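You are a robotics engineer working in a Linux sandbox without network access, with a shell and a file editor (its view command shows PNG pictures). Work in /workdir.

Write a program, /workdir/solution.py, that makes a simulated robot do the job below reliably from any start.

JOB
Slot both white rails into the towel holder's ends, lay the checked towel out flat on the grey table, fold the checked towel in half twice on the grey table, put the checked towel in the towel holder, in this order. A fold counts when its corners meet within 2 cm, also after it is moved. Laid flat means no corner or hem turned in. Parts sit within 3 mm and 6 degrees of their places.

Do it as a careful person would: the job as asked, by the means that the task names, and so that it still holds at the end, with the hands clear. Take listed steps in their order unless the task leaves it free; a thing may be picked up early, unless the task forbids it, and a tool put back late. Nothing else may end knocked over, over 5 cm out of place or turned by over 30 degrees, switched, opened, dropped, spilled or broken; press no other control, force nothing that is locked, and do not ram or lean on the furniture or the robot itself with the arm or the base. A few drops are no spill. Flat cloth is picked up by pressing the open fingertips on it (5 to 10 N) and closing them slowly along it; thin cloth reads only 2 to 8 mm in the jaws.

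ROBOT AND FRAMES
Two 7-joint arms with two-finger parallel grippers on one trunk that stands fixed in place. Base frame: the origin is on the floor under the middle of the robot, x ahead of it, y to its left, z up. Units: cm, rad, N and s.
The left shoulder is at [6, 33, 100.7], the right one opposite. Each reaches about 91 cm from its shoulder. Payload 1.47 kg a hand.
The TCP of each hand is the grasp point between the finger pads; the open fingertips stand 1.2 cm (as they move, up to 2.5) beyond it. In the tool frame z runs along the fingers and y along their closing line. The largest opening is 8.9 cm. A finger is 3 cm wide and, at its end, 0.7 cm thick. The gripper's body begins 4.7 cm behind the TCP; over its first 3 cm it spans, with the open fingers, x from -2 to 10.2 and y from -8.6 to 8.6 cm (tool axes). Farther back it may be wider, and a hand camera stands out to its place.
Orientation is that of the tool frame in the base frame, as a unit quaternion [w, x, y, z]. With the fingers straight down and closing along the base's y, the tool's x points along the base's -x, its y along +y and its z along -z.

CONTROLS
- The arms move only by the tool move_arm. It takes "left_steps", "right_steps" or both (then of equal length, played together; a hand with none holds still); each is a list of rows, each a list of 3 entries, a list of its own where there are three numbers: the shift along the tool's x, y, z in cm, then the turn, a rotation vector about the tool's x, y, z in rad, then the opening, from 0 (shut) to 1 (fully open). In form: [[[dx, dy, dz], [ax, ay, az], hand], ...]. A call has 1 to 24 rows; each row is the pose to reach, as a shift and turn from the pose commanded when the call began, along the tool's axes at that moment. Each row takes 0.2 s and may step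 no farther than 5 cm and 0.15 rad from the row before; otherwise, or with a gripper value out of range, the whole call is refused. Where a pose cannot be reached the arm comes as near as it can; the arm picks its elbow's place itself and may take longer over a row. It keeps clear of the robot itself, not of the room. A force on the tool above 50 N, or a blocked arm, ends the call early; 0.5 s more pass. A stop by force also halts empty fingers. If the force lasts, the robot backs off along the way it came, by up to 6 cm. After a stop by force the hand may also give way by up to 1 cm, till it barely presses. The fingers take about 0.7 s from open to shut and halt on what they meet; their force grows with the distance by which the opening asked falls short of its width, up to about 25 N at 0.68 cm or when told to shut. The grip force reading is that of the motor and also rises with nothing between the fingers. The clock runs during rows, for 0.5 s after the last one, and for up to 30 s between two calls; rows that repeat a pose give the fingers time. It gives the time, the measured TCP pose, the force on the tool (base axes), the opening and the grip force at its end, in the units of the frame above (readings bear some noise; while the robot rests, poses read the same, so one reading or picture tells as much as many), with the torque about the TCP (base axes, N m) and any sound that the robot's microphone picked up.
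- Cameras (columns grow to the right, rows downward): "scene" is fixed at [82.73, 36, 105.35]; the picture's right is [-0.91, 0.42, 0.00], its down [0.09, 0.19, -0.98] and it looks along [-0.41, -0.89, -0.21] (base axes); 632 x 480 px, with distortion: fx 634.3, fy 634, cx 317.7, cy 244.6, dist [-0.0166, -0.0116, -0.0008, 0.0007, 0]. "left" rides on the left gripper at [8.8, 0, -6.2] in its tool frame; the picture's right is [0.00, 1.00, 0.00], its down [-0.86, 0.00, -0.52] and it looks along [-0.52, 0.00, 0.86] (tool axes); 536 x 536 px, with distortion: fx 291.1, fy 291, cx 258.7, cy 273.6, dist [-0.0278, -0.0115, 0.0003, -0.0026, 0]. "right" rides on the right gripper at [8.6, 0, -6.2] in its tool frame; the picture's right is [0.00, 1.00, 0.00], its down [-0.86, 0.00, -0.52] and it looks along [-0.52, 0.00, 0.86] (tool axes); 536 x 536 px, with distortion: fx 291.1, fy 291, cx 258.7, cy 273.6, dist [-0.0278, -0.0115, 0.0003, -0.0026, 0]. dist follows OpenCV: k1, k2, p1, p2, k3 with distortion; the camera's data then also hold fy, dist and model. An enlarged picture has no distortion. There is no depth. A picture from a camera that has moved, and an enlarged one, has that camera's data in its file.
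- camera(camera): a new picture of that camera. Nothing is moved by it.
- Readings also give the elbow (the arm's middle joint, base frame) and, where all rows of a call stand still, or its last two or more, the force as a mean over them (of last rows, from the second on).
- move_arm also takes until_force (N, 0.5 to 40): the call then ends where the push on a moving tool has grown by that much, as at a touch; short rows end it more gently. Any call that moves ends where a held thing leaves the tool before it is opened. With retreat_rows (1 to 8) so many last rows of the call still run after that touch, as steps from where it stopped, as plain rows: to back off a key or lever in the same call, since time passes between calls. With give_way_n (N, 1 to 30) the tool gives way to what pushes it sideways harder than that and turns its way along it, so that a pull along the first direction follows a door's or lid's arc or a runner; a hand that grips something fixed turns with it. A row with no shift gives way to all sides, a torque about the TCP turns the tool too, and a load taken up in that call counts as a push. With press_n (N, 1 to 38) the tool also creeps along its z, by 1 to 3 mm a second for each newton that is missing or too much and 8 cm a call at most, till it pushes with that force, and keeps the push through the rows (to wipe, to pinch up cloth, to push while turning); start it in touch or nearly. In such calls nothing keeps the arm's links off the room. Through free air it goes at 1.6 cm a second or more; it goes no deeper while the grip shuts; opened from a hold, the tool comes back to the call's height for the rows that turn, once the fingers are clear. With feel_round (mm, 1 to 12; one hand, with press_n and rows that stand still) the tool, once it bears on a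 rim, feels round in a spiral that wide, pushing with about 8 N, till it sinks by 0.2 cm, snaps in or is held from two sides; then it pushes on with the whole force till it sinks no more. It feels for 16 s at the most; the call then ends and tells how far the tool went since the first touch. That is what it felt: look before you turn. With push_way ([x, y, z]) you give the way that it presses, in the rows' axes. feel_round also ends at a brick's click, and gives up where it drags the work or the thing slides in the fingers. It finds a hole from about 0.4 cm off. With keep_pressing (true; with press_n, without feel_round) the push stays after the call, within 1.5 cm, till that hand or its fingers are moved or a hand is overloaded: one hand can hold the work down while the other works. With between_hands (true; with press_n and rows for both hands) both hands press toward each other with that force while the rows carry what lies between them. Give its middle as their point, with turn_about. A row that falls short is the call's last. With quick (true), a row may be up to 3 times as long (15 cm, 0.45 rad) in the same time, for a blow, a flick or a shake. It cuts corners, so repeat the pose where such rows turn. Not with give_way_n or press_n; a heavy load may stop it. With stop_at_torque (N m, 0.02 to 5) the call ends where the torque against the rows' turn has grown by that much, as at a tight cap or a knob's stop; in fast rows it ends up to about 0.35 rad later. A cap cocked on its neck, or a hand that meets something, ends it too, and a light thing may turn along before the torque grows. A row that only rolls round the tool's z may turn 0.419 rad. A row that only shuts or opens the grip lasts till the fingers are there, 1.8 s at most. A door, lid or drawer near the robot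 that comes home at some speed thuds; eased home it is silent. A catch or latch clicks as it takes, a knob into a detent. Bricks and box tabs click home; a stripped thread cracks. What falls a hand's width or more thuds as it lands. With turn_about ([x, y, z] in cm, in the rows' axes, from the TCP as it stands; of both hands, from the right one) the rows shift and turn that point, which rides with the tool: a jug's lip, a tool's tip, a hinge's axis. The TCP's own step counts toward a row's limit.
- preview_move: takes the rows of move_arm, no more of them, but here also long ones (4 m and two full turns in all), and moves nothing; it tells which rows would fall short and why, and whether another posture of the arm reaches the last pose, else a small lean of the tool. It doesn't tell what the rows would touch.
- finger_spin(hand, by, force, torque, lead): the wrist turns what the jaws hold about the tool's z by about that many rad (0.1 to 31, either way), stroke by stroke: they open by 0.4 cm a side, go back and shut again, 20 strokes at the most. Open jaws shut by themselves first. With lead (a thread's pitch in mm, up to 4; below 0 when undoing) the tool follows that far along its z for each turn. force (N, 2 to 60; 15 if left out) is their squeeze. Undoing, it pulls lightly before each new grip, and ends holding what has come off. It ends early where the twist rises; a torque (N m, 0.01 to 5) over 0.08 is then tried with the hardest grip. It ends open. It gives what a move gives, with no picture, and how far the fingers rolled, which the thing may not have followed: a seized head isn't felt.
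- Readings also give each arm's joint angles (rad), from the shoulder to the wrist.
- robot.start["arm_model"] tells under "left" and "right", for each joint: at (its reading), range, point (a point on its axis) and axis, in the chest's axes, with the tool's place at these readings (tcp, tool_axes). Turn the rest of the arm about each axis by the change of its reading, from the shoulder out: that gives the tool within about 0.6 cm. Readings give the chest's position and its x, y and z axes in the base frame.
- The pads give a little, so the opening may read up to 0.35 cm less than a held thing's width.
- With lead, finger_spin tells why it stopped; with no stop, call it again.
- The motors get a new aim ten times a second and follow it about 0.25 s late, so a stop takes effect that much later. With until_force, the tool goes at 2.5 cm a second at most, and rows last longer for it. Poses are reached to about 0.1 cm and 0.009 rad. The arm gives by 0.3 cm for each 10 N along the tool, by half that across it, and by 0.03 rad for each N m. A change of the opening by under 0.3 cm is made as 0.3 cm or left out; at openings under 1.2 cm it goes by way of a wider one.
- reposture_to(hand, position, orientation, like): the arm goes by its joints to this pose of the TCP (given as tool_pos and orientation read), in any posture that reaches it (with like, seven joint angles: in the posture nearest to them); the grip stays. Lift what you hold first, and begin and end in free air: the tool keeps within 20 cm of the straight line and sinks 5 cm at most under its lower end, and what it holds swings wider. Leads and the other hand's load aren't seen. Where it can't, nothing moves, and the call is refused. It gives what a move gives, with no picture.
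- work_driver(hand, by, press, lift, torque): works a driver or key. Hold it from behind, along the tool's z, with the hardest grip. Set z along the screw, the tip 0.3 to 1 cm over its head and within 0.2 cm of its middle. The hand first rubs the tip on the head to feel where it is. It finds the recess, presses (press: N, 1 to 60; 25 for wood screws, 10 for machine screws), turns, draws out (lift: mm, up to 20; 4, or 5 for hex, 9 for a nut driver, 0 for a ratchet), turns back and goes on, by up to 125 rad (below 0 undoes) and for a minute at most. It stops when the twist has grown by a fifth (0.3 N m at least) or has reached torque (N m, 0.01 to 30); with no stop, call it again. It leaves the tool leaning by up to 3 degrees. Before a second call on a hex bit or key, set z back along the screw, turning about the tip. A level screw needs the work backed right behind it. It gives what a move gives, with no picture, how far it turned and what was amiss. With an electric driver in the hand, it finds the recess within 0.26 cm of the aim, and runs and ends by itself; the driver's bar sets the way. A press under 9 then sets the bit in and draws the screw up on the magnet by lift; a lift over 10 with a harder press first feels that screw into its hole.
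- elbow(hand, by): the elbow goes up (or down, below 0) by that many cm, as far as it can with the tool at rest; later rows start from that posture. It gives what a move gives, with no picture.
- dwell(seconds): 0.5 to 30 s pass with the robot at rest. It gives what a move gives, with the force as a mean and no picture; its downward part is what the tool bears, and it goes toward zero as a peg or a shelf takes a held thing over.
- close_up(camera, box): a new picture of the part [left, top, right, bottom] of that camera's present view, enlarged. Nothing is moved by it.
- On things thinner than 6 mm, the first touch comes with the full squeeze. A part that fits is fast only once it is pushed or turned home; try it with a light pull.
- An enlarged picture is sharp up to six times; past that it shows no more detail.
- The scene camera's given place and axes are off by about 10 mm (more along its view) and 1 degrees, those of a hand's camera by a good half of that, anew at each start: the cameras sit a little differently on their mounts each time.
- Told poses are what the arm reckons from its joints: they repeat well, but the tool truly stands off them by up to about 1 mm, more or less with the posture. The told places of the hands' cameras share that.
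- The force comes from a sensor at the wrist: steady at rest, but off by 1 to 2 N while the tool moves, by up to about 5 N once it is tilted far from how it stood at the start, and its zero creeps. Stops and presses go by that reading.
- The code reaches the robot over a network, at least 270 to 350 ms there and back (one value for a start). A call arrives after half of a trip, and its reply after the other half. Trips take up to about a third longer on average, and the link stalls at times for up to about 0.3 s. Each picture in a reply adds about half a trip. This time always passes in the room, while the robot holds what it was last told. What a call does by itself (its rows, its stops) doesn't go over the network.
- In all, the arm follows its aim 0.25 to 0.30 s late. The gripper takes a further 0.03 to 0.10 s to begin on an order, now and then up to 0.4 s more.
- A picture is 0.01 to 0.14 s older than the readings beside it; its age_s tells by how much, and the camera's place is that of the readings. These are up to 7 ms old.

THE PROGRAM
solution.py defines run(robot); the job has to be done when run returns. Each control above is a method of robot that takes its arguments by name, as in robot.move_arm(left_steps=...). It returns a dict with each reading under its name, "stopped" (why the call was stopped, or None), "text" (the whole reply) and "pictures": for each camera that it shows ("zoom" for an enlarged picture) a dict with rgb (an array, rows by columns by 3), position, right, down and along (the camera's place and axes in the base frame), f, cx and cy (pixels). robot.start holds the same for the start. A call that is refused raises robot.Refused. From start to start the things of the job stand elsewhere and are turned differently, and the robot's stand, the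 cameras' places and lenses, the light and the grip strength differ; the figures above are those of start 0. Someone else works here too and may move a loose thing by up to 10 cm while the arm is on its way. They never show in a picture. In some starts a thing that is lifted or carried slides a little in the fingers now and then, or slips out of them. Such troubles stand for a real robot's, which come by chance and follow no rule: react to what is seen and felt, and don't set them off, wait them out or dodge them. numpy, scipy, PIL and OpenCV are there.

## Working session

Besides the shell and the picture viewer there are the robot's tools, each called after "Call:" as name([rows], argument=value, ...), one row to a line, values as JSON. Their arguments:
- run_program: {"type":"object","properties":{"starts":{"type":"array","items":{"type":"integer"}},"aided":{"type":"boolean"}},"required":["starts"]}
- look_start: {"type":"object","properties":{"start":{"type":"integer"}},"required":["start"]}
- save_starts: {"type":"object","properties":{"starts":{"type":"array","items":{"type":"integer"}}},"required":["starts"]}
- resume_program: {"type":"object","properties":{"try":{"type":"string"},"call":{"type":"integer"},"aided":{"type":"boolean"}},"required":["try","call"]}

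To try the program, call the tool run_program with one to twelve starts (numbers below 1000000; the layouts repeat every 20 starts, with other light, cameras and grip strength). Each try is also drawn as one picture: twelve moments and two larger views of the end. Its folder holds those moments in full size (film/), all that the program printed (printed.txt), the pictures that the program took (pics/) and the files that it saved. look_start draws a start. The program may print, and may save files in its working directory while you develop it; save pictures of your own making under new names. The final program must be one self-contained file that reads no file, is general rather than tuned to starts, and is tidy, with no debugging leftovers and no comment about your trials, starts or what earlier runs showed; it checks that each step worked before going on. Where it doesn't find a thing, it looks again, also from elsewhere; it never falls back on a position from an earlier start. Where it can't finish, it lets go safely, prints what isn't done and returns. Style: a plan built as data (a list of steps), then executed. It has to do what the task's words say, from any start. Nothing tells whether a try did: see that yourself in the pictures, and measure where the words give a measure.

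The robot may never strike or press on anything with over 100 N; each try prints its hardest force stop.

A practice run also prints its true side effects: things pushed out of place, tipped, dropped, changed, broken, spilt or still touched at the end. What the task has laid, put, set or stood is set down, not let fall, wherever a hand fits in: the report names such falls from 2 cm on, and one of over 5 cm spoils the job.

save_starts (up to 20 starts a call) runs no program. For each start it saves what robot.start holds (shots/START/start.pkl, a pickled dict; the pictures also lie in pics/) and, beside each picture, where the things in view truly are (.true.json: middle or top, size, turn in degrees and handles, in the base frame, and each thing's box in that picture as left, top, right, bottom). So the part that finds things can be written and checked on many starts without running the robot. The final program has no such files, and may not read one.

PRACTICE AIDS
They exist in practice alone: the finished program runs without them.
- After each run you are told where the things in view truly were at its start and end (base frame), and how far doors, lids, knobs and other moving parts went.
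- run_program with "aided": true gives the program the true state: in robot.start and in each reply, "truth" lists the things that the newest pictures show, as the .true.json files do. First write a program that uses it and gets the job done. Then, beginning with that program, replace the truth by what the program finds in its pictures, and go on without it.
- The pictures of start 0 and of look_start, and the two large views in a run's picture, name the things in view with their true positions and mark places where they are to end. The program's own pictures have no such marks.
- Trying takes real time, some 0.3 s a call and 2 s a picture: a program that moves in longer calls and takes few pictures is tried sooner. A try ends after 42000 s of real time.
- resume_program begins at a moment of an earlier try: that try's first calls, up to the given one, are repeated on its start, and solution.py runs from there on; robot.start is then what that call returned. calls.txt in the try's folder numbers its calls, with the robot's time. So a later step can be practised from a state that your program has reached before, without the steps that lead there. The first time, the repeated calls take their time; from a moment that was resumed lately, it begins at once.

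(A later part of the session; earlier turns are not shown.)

```bash
cd /workdir; cat src/60_towel.py
```

```text
# ---------------------------------------------------------------- spreading the towel

SIDE = {"left": 1, "right": -1}
PRESS = 7.0
PINCH_GAP, PINCH_DEPTH, PINCH_INSET = 4.3, 4.1, 1.7
CORNER_DEPTH = {"left": 3.3, "right": PINCH_DEPTH}
HOVER_Z = TABLE_Z + 9
CORNER_DROP, HEM_DROP = 52.0, 47.0
CLOSEST_LOW, CLOSEST_HIGH, UPRIGHT_REACH = 22.0, 13.0, 70.5
EASY_TWIST, SWING_ROWS, DRAG_HALF = 1.7, 6, 14.0
ONE_LAYER, ONE_FOLD, MANY_LAYERS = 0.09, 0.17, 0.65
CAMERAS_INWARD = {"left": PI / 2, "right": 3 * PI / 2}
Needs = collections.namedtuple("Needs", "turns zones spans")
LANE = Needs((-0.05, 0.55), (("anything", 7, (24, 24, 17, 17)), ("tall things", 3, (9, 33, 21, 21))),
             ((SHOULDER["left"], (22, 12), 46, 74), (SHOULDER["right"], (22, -12), 46, 74)))


class TowelHands:
    """The ways in which the hands take cloth up and let it go. turns holds each hand's yaw against the way ahead."""

    def __init__(self, arms):
        self.arms = arms
        self.turns = dict.fromkeys(HANDS, PI)

    def pair(self, spot, half, height, lean=0.0, gap=0.0):
        """Both hands side by side across a spot, their fingertips so high over the table.

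        They lean ahead alike: by the given angle, or as far as the reach of either needs.
        """
        points, way = {hand: at_height(spot.at(0, SIDE[hand] * half), TABLE_Z + height) for hand in HANDS}, heading(spot.angle)
        needed = max(lean_to_reach(hand, points[hand] + [0, 0, 2.5], way=way) @ way for hand in HANDS)
        return {hand: fingertips_at(hand, points[hand], spot.angle + self.turns[hand], gap, max(lean, min(needed, 0.8)) * way)
                for hand in HANDS}

    def work_jaws(self, hands, gaps, **options):
        """Takes the jaws through these openings; opening jaws keep their tips at one height."""
        start = {hand: (self.arms.pos(hand), self.arms.axes(hand)) for hand in hands}
        self.arms.play([{hand: (pos + axes[:, 2] * max(tip_length(gaps[0]) - tip_length(gap), 0), axes, gap)
                         for hand, (pos, axes) in start.items()} for gap in gaps], **options)

    def pinch(self, places, gap, least=ONE_FOLD, most=math.inf, **descent):
        """Presses the open fingertips on the cloth and closes them along it. places maps hands to a point and a yaw."""
        def over(z):
            return {hand: fingertips_at(hand, at_height(point, z), yaw, gap) for hand, (point, yaw) in places.items()}

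        arms = self.arms
        arms.go(over(HOVER_Z), rest=1)
        arms.go(over(TABLE_Z + 0.4), step=1.2, **descent)
        self.work_jaws(places, [gap, *np.linspace(gap, 1.4, 6), 0.0], press_n=PRESS)
        log("pinch", [(hand, arms.fingertips(hand), arms.width(hand), arms.force(hand)[2], arms.here(hand).lean) for hand in places])
        if any(excess(arms.width(hand), least, most) for hand in places):
            self.work_jaws(places, [0.0, *np.linspace(1.4, gap, 6), gap], press_n=PRESS)
            self.raise_hands(places, HOVER_Z)
            raise Missed("a pinch caught too little cloth or too much")
        arms.holding |= set(places)

    def move(self, *legs, **options):
        """Moves with cloth in the jaws, and makes sure that it is still there."""
        whole_way = self.arms.go(*legs, **options)
        log("  moved", self.arms.readings["t"], [(hand, self.arms.fingertips(hand), self.arms.width(hand)) for hand in sorted(self.arms.holding)])
        if any(self.arms.width(hand) < 0.07 for hand in self.arms.holding):
            raise Slipped("the towel has left the jaws")
        return whole_way

    def release(self, hands):
        self.arms.holding -= set(hands)
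        self.arms.go({hand: self.arms.shifted(hand, 0, PINCH_GAP) for hand in hands})
        self.raise_hands(hands)

    def withdraw(self, hands, gap=1.5, back=4.0):
        """Opens the jaws a little and draws the fingers back along their length."""
        arms = self.arms
        arms.holding -= set(hands)
        arms.go({hand: arms.shifted(hand, 0, gap) for hand in hands})
        with contextlib.suppress(OutOfReach):
            arms.go({hand: arms.shifted(hand, -back * arms.axes(hand)[:, 2]) for hand in hands}, step=1)

    def raise_hands(self, hands, z=HOVER_Z + 6):
        arms = self.arms
        arms.go({hand: arms.shifted(hand, np.array([0, 0, max(0.0, z - arms.fingertips(hand)[2])])) for hand in hands})

    def swing(self, stroke):
        """Swings the hanging towel by this stroke and back at its own pace, so that corners caught in its folds fall out."""
        start = {hand: (self.arms.pos(hand), self.arms.axes(hand)) for hand in self.arms.holding}
        self.arms.play([{hand: (pos + at_height(stroke * (1 - math.cos(phase)) / 2, 0), axes, 0.0) for hand, (pos, axes) in start.items()}
                        for phase in np.arange(1, 3 * SWING_ROWS + 1) * 2 * PI / SWING_ROWS], quick=True)
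        self.arms.call("dwell", seconds=1.0)


class Spreader(TowelHands):
    """Finds the towel, opens it out and lays it flat."""

    def __init__(self, arms, eye):
        super().__init__(arms)
        self.eye = eye
        self.holder = self.table = self.lane = self.where = self.cloth = self.half = None
        self.strung_out = False

    def survey(self, holder):
        """Finds the towel and the free part of the table, and chooses the lane in which it is to lie."""
        middle = np.array([52.0, holder.centre[1] + 40])
        views = [self.eye.look(middle + [0, aside], 55) for aside in (-10, 14)]
        self.holder, self.table = holder, Table(views, middle, holder)
        self.lane = next(self.table.spots(*LANE))
        self.where = self.lane.centre

    def observe(self, distance=46, z=CLOTH_Z):
        """The whole towel as seen from above; it is looked for all round where it was last."""
        self.arms.go({"left": PARKED["left"]})
        others = [self.lane.centre, self.holder.centre[:2], self.lane.at(-10, 25), self.lane.at(20), self.lane.at(-20)]
        for _ in range(8):
            try:
                view = self.eye.look(self.where, distance)
                cloth = Cloth(view, self.where, z)
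                dump("cloth", (view, self.where))
            except Trouble:
                if not others:
                    raise
                self.where, distance = others.pop(0), 55
                continue
            self.where = cloth.centre
            if cloth.whole:
                self.cloth = cloth
                log("cloth", cloth.centre, cloth.area, [round(c.flaw, 1) for c in cloth.corners()[:4]])
                return cloth
            distance = min(distance + 5, 58)
        raise Trouble("the towel could not be brought into view")

    def glance(self, point, height):
        """The towel near a point, seen from the right while the left hand holds it."""
        self.arms.go({"right": fingertips_at("right", at_height(point + [0, -2], TABLE_Z + height), PI / 2, FULL_GAP)}, rest=1)
        view = self.eye.snap()
        dump("cloth", (view, point))
        truth()
        return Cloth(view, point)

    def corner_grips(self, hand, corner, extra):
        """The ways to pinch a corner, each a cost, a point, a yaw and the turn that then points the cloth at the other hand.

        The jaws close along an edge, as the weave runs.
        """
        lane, lead, other = self.lane, corner.inward, self.arms.here(HANDS[hand == "left"])
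        if hand == "right":
            lead = max([lead, *corner.edges], key=lambda way: way @ (self.arms.fingertips("left")[:2] - corner.tip))
        for (along, across), half_turns in itertools.product((corner.edges, corner.edges[::-1]), (0, 1)):
            point = corner.tip + (CORNER_DEPTH[hand] + extra / 2) * along + (PINCH_INSET + extra) * across
            yaw = nearest_turn(angle_of(along) - PI / 2 + half_turns * PI, easy_yaw(hand, point), 2 * PI)
            aim = fingertips_at(hand, at_height(point, TABLE_Z), yaw, PINCH_GAP)
            tight = 1 - self.table.room(Spot(point, yaw).border(10.5, 4, 7.5, 7.5), "tall things").min()
            far = stretch(hand, aim.pos, orientation(yaw, aim.lean)) - WRIST_RANGE
            crowded = 12 - math.dist(point - LENS[0] * heading(yaw), other.pos[:2] - LENS[0] * heading(other.yaw))
            easy = easy_yaw(hand, lane.at(-8, SIDE[hand] * 14))
            wanted = nearest_turn(yaw + lane.angle - SIDE[hand] * PI / 2 - angle_of(lead), easy if hand == "left" else yaw, 2 * PI)
            held = np.clip(wanted, easy - EASY_TWIST, easy + EASY_TWIST)
            yield (0.15 * (yaw - easy_yaw(hand, point))**2 + 12 * abs(aim.lean @ along) +
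                   1.5 * aim.lean @ aim.lean + max(tight, 0) + max(far, 0) + max(crowded, 0) / 3 + max(2 - self.table.room(point), 0) +
                   abs(wanted - held) + 0.3 * abs(along @ lead)), point, yaw, held - lane.angle

    def pinch_corner(self, hand, find_corners, complaint):
        """Pinches the handiest corner that is found. After a miss it looks again, tries another way and asks less of the grip."""
        tried = []
        for extra, least, most in ((0.0, ONE_FOLD, MANY_LAYERS), (0.0, ONE_LAYER, MANY_LAYERS), (1.2, ONE_LAYER, math.inf)):
            ways = [(2 * corner.flaw + cost + sum(4 * math.cos(yaw - old_yaw)**2 + 1 for old, old_yaw in tried if math.dist(old, point) < 7),
                     point, yaw, turn)
                    for corner in find_corners() for cost, point, yaw, turn in self.corner_grips(hand, corner, extra)]
            if not ways:
                raise Trouble(complaint)
            cost, point, yaw, self.turns[hand] = min(ways, key=lambda way: way[0])
            log("grip", hand, cost, point, yaw, self.turns[hand])
            with contextlib.suppress(Missed, OutOfReach):
                return self.pinch({hand: (point, yaw)}, PINCH_GAP, least, most)
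            self.raise_hands([hand])
            tried.append((point, yaw))
        raise Trouble("the towel's corner cannot be pinched")

    def tips(self, hand, point, height):
        return {hand: fingertips_at(hand, at_height(point, TABLE_Z + height), self.lane.angle + self.turns[hand], 0.0)}

    def abreast(self, ahead, half, height, lean=0.0):
        return self.pair(self.lane.moved(ahead), half, height, lean)

    def distances(self, spot, half):
        """How far the hands would be from their shoulders, on either side of a spot."""
        return [np.linalg.norm(spot.at(0, SIDE[hand] * half) - SHOULDER[hand][:2]) for hand in HANDS]

    def nearest(self, ahead, half, least):
        """The place along the lane, no nearer than ahead, that keeps both hands so far from their shoulders."""
        while min(self.distances(self.lane.moved(ahead), half)) < least:
            ahead += 1
        return ahead

    def fetch(self, cloth):
        """Brings a towel that has fallen in or by the holder back to the lane."""
        arms = self.arms
        points, depth = cloth.chart.points[cloth.mask], ndimage.distance_transform_edt(cloth.mask)[cloth.mask]
        to_rim = abs((abs(self.holder.to_local(at_height(points, TABLE_Z))[:, :2]) - HOLDER_SIZE[:2] / 2).max(1))
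        point = points[np.argmax(np.minimum(depth * cloth.chart.cell, 4) + np.minimum(to_rim, 8))]
        self.pinch({"right": (point, closing_yaw("right", point, heading(self.holder.angle)))}, 6.0, until_force=5)
        self.turns["right"] = PI
        self.move({"right": arms.shifted("right", np.array([0, 0, 45]))}, self.tips("right", self.lane.at(-5, -5), 48), step=3)
        self.put_down()

    def heap_corners(self):
        """The corners of the towel as it lies. If it has been strung out, the end that hung lowest is a true one."""
        cloth = self.observe()
        if (abs(self.holder.to_local(at_height(cloth.centre, TABLE_Z))[:2]) < HOLDER_SIZE[:2] / 2 + 6).all():
            self.fetch(cloth)
            cloth = self.observe()
        self.arms.go({"right": PARKED["right"]})
        corners, tail = cloth.corners(), cloth.tip_toward(-heading(self.lane.angle))
        return corners + [replace(tail, flaw=min(tail.flaw, 0.4) if self.strung_out else 9.0)]

    def take_corner(self):
        self.pinch_corner("left", self.heap_corners, "no corner of the towel is in sight")
        self.strung_out = False

    def swing_by_corner(self, hand):
        middle = self.lane.at(-6)
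        stroke = 24 * SIDE[hand] * left_of(outward(hand, middle))
        self.move({hand: self.arms.shifted(hand, np.array([0, 0, 12]))}, self.tips(hand, middle - stroke / 2, CORNER_DROP + 5), step=3, rest=1)
        self.swing(stroke)

    def take_diagonal(self):
        """Hangs the towel from the left hand, brushes its lowest corner along the table and takes that with the right."""
        line = Spot(self.lane.at(-9, -3), self.lane.angle + 1.1).moved(26)
        self.swing_by_corner("left")
        self.move(self.tips("left", line.at(-39), CORNER_DROP + 4), step=2.5, rest=3)
        self.move(self.tips("left", line.at(-37), CORNER_DROP), self.tips("left", line.at(-21), CORNER_DROP - 6),
                  self.tips("left", line.centre, 28), step=2.5)

        def tail():
            corner = self.glance(line.at(-28), 22).tip_toward(-heading(line.angle))
            log("tail", corner.tip, corner.flaw, np.linalg.norm(corner.tip - line.centre))
            return [corner] if corner.flaw < TRUE_CORNER or math.dist(corner.tip, line.centre) > 22 else []

        self.pinch_corner("right", tail, "the towel does not hang from a corner")
        if math.dist(self.arms.fingertips("right")[:2], line.centre) < 18:
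            self.release(["left"])
            self.move({"right": self.arms.shifted("right", np.array([0, 0, 18]))}, step=3)
            raise Trouble("the left hand had no true corner")

    def tauten(self, spot):
        """Draws the hands apart till the cloth between them pulls; gives half of a span that is just short of that."""
        self.move({"right": self.arms.shifted("right", np.array([0, 0, 8]))}, self.pair(spot, 11.3, 32), step=3)
        self.move(self.pair(spot, 26, 32), step=0.5, until_force=4)
        span = np.linalg.norm(self.arms.fingertips("left") - self.arms.fingertips("right"))
        log("taut", span, self.arms.force("left"), self.arms.force("right"))
        return span / 2 - 0.5

    def lay_flaps(self, spot):
        """Lays the two corners that hang between the hands on the table, and frees the right hand."""
        line = spot.moved(0, self.half - 24.5)
        self.move(self.pair(line.moved(9), self.half, 30), step=2, rest=3)
        self.move(*[self.pair(line.moved(ahead), self.half, height) for ahead, height in ((7, 27), (-3, 22), (-14, 11))], step=2.5)
        with contextlib.suppress(OutOfReach):
            self.move({**self.tips("left", spot.at(-13, 24), 11), **self.tips("right", spot.at(-15, -11), 2)}, step=2.5)
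        self.release(["right"])

    def take_hem(self):
        """Stretches the diagonal, and then trades the right hand's corner for the one next to the left hand's."""
        spot = self.lane.moved(self.nearest(-21, 11, CLOSEST_LOW) + 15)

        def next_corner():
            corners = self.glance(spot.at(4, 3), 30).corners()
            log("flaps", [(np.round(spot.locate(c.tip), 1), c.flaw) for c in corners[:5]])
            return [corner for corner in corners if corner.flaw < 2.3 and np.linalg.norm(corner.tip - spot.at(2, 9)) < 9]

        self.half = self.tauten(spot)
        if self.half > TOWEL_WIDTH / 2:
            self.lay_flaps(spot)
            self.pinch_corner("right", next_corner, "no corner lies next to the held one")
            self.half = self.tauten(spot)
        if self.half > TOWEL_WIDTH / 2:
            raise Trouble("the corners in hand do not end one hem")

    def hang(self):
        """Lifts the towel clear by both hands and swings it out."""
        self.move(self.abreast(self.nearest(-24, self.half, CLOSEST_LOW) + 14, self.half, HEM_DROP + 1), step=3, rest=1)
        self.swing(-14 * heading(self.lane.angle))

    def lay_back(self):
        """Lays the towel down toward the robot, so that its free hem lies open; the rest piles up at the lane's near end."""
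        half, lane = self.half, self.lane
        self.hang()
        start = self.farthest(half, 73)
        run = min(start - 17 - self.nearest(-26, half, CLOSEST_LOW), 36)
        path = [(start - 3, 43.5), (start - 17, 38), (start - 17 - run, 38 - run), (start - 17 - run + min(36 - run, 6), 2)]
        self.move(self.abreast(start, half, HEM_DROP - 1), step=2.5, rest=3)
        self.move(*[self.abreast(ahead, half, height) for ahead, height in path], step=2.5)
        self.release(HANDS)
        self.where = lane.at(start - 15 - run / 2)

    def drag(self, spot, distance):
        """Presses the closed fingertips of both hands on the cloth beside a spot, and draws it so far ahead."""
        def over(ahead, height):
            return self.pair(spot.moved(ahead), DRAG_HALF, height)

        self.turns = dict(CAMERAS_INWARD)
        self.arms.go(self.pair(spot.moved(-5), DRAG_HALF + 2, 20), over(0, 3), rest=1)
        self.arms.go(over(0, 0.4), step=1.2)
        self.arms.step_through([over(ahead, 0.1) for ahead in [0, 0, *np.linspace(0, distance, min(8 + round(abs(distance)), 22))]], press_n=PRESS)
        log("dragged", [(hand, self.arms.fingertips(hand), self.arms.force(hand), self.arms.here(hand).lean) for hand in HANDS])
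        self.raise_hands(HANDS)
        self.where = self.where + distance * heading(spot.angle)

    def farthest(self, half, reach):
        """The last place along the lane that keeps both hands within this reach of their shoulders."""
        return max(ahead for ahead in range(-20, 27) if max(self.distances(self.lane.moved(ahead), half)) < reach)

    def lay_away(self):
        """Lays the towel down away from the robot, and undoes the pinches by opening the jaws while they press."""
        half, lane = self.half, self.lane
        start = self.nearest(-33, half, CLOSEST_HIGH)
        end = min(self.farthest(half, UPRIGHT_REACH - 2), max(start + 47, 15))
        self.move(self.abreast(start, half, 45), step=2, rest=3)
        self.move(self.abreast(start + 2, half, 42), self.abreast(start + 14, half, 36.5), self.abreast(end - 2, half, 3, 0.45), step=2.5)
        self.move(self.abreast(end, half, 0.5, 0.45), self.abreast(end, half, 0.4), step=0.8)
        truth('scene')
        self.arms.holding.clear()
        self.work_jaws(HANDS, [0.0] * 3 + [*np.linspace(1.4, PINCH_GAP + 0.5, 7), PINCH_GAP + 0.5], press_n=PRESS)
        self.raise_hands(HANDS)
        self.where = lane.at(end - 19)

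    def relay(self, cloth):
        """Takes the towel by its far hem and lays it out. A hem beyond the upright hands' reach is only drawn nearer."""
        hem = cloth.hem_toward(heading(self.lane.angle))
        if hem is None:
            raise Trouble("the towel's far hem does not lie open")
        insets = {hand: PINCH_INSET + 2.7 * (cloth.gap_to(hem.at(0, SIDE[hand] * TOWEL_WIDTH / 2)) > 1.2) for hand in HANDS}
        spot = hem.moved(-PINCH_DEPTH, (insets["right"] - insets["left"]) / 2)
        self.half, self.turns = (TOWEL_WIDTH - sum(insets.values())) / 2, dict(CAMERAS_INWARD)
        beyond = max(self.distances(spot, self.half)) - UPRIGHT_REACH
        log("relay", hem.centre, hem.angle, insets, beyond)
        if beyond > 0:
            self.drag(hem.moved(-15), -1.1 * beyond - 3)
            raise Missed("the hem was out of reach")
        self.arms.go(self.pair(spot.moved(-5), self.half + 2, 20, gap=PINCH_GAP))
        self.pinch({hand: (spot.at(0, SIDE[hand] * self.half), spot.angle + self.turns[hand]) for hand in HANDS}, PINCH_GAP)
        self.half -= 0.2
        self.move(self.pair(spot.moved(-5), self.half, 12), step=3)
        self.hang()
        self.lay_away()

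    def smooth(self, cloth):
        """Draws the towel straight, and to the middle of the lane, by the very edge of its far hem."""
        right, left = sorted(sorted(cloth.quadrangle()[0], key=lambda corner: self.lane.locate(corner)[0])[2:],
                             key=lambda corner: self.lane.locate(corner)[1])
        hem = Spot((left + right) / 2, angle_of(left - right) - PI / 2)
        right, left = (cloth.outline[np.argsort(np.linalg.norm(cloth.outline - hem.at(0, side * DRAG_HALF), axis=1))[:20]].mean(0)
                       for side in (-1, 1))
        hem = Spot((left + right) / 2, angle_of(left - right) - PI / 2)
        log("smooth", hem.centre, hem.angle, np.linalg.norm(left - right))
        if math.cos(hem.angle - self.lane.angle) > 0.9:
            self.drag(hem.moved(-0.8), np.clip(TOWEL_LENGTH / 2 - self.lane.locate(hem.centre)[0], 4, 16))

    def is_flat(self, cloth):
        corners, stray = cloth.quadrangle()
        sides = np.linalg.norm(corners - np.roll(corners, -1, 0), axis=1)
        log("flat?", sides, stray, [cloth.gap_to(corner) for corner in corners], corners.ravel())
        return (stray < 1.1 and max(cloth.gap_to(corner) for corner in corners) < 1.1 and
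                (abs(sides - [TOWEL_LENGTH, TOWEL_WIDTH] * 2) < 1.0).all())

    def lay_flat(self):
        """Lays the towel down and smooths it, again and again, till it is seen to be flat."""
        smoothings = 0
        for _ in range(12):
            cloth = self.observe()
            truth()
            if self.is_flat(cloth):
                return
            try:
                if smoothings:
                    smoothings -= 1
                    self.smooth(cloth)
                else:
                    self.relay(cloth)
                    smoothings = 2
            except (Missed, Slipped):
                self.put_down()
        raise Trouble("the towel does not come to lie flat")

    def string_out(self, hand):
        """Lays the towel that hangs from this hand along the lane, so that its lowest end lies open."""
        start = self.nearest(-27, 0, CLOSEST_LOW)
        end = max(ahead for ahead in range(-20, 21) if np.linalg.norm(self.lane.at(ahead) - SHOULDER[hand][:2]) < 82)
        self.swing_by_corner(hand)
        self.move(self.tips(hand, self.lane.at(start), CORNER_DROP + 4), step=2.5, rest=3)
        self.move(*[self.tips(hand, self.lane.at(ahead), height)
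                    for ahead, height in ((start + 2, CORNER_DROP), (start + 18, CORNER_DROP - 7), (end, 2.5))], step=2.5)
        self.strung_out = True

    def put_down(self):
        """Frees the hands. If one still holds the towel, it first sets it down in the lane."""
        arms = self.arms
        keepers = [hand for hand in HANDS if hand in arms.holding and arms.width(hand) > 0.07][:1]
        arms.holding = set(keepers)
        others = [hand for hand in HANDS if hand not in keepers]
        self.release(others)
        arms.go({hand: PARKED[hand] for hand in others})
        self.where, self.turns = self.lane.centre, dict.fromkeys(HANDS, PI)
        for hand in keepers:
            tips = arms.fingertips(hand)
            way = np.linspace(tips[:2], self.lane.centre, 20)
            spot = way[np.argmax(np.minimum(self.table.room(way, "tall things") - 13, self.table.room(way) - 3).clip(None, 0))]
            with contextlib.suppress(Slipped):
                if tips[2] < TABLE_Z + 15:
                    self.move(self.tips(hand, spot, 12), self.tips(hand, spot, 2.5), step=2)
                else:
                    self.string_out(hand)
            self.release([hand])
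```

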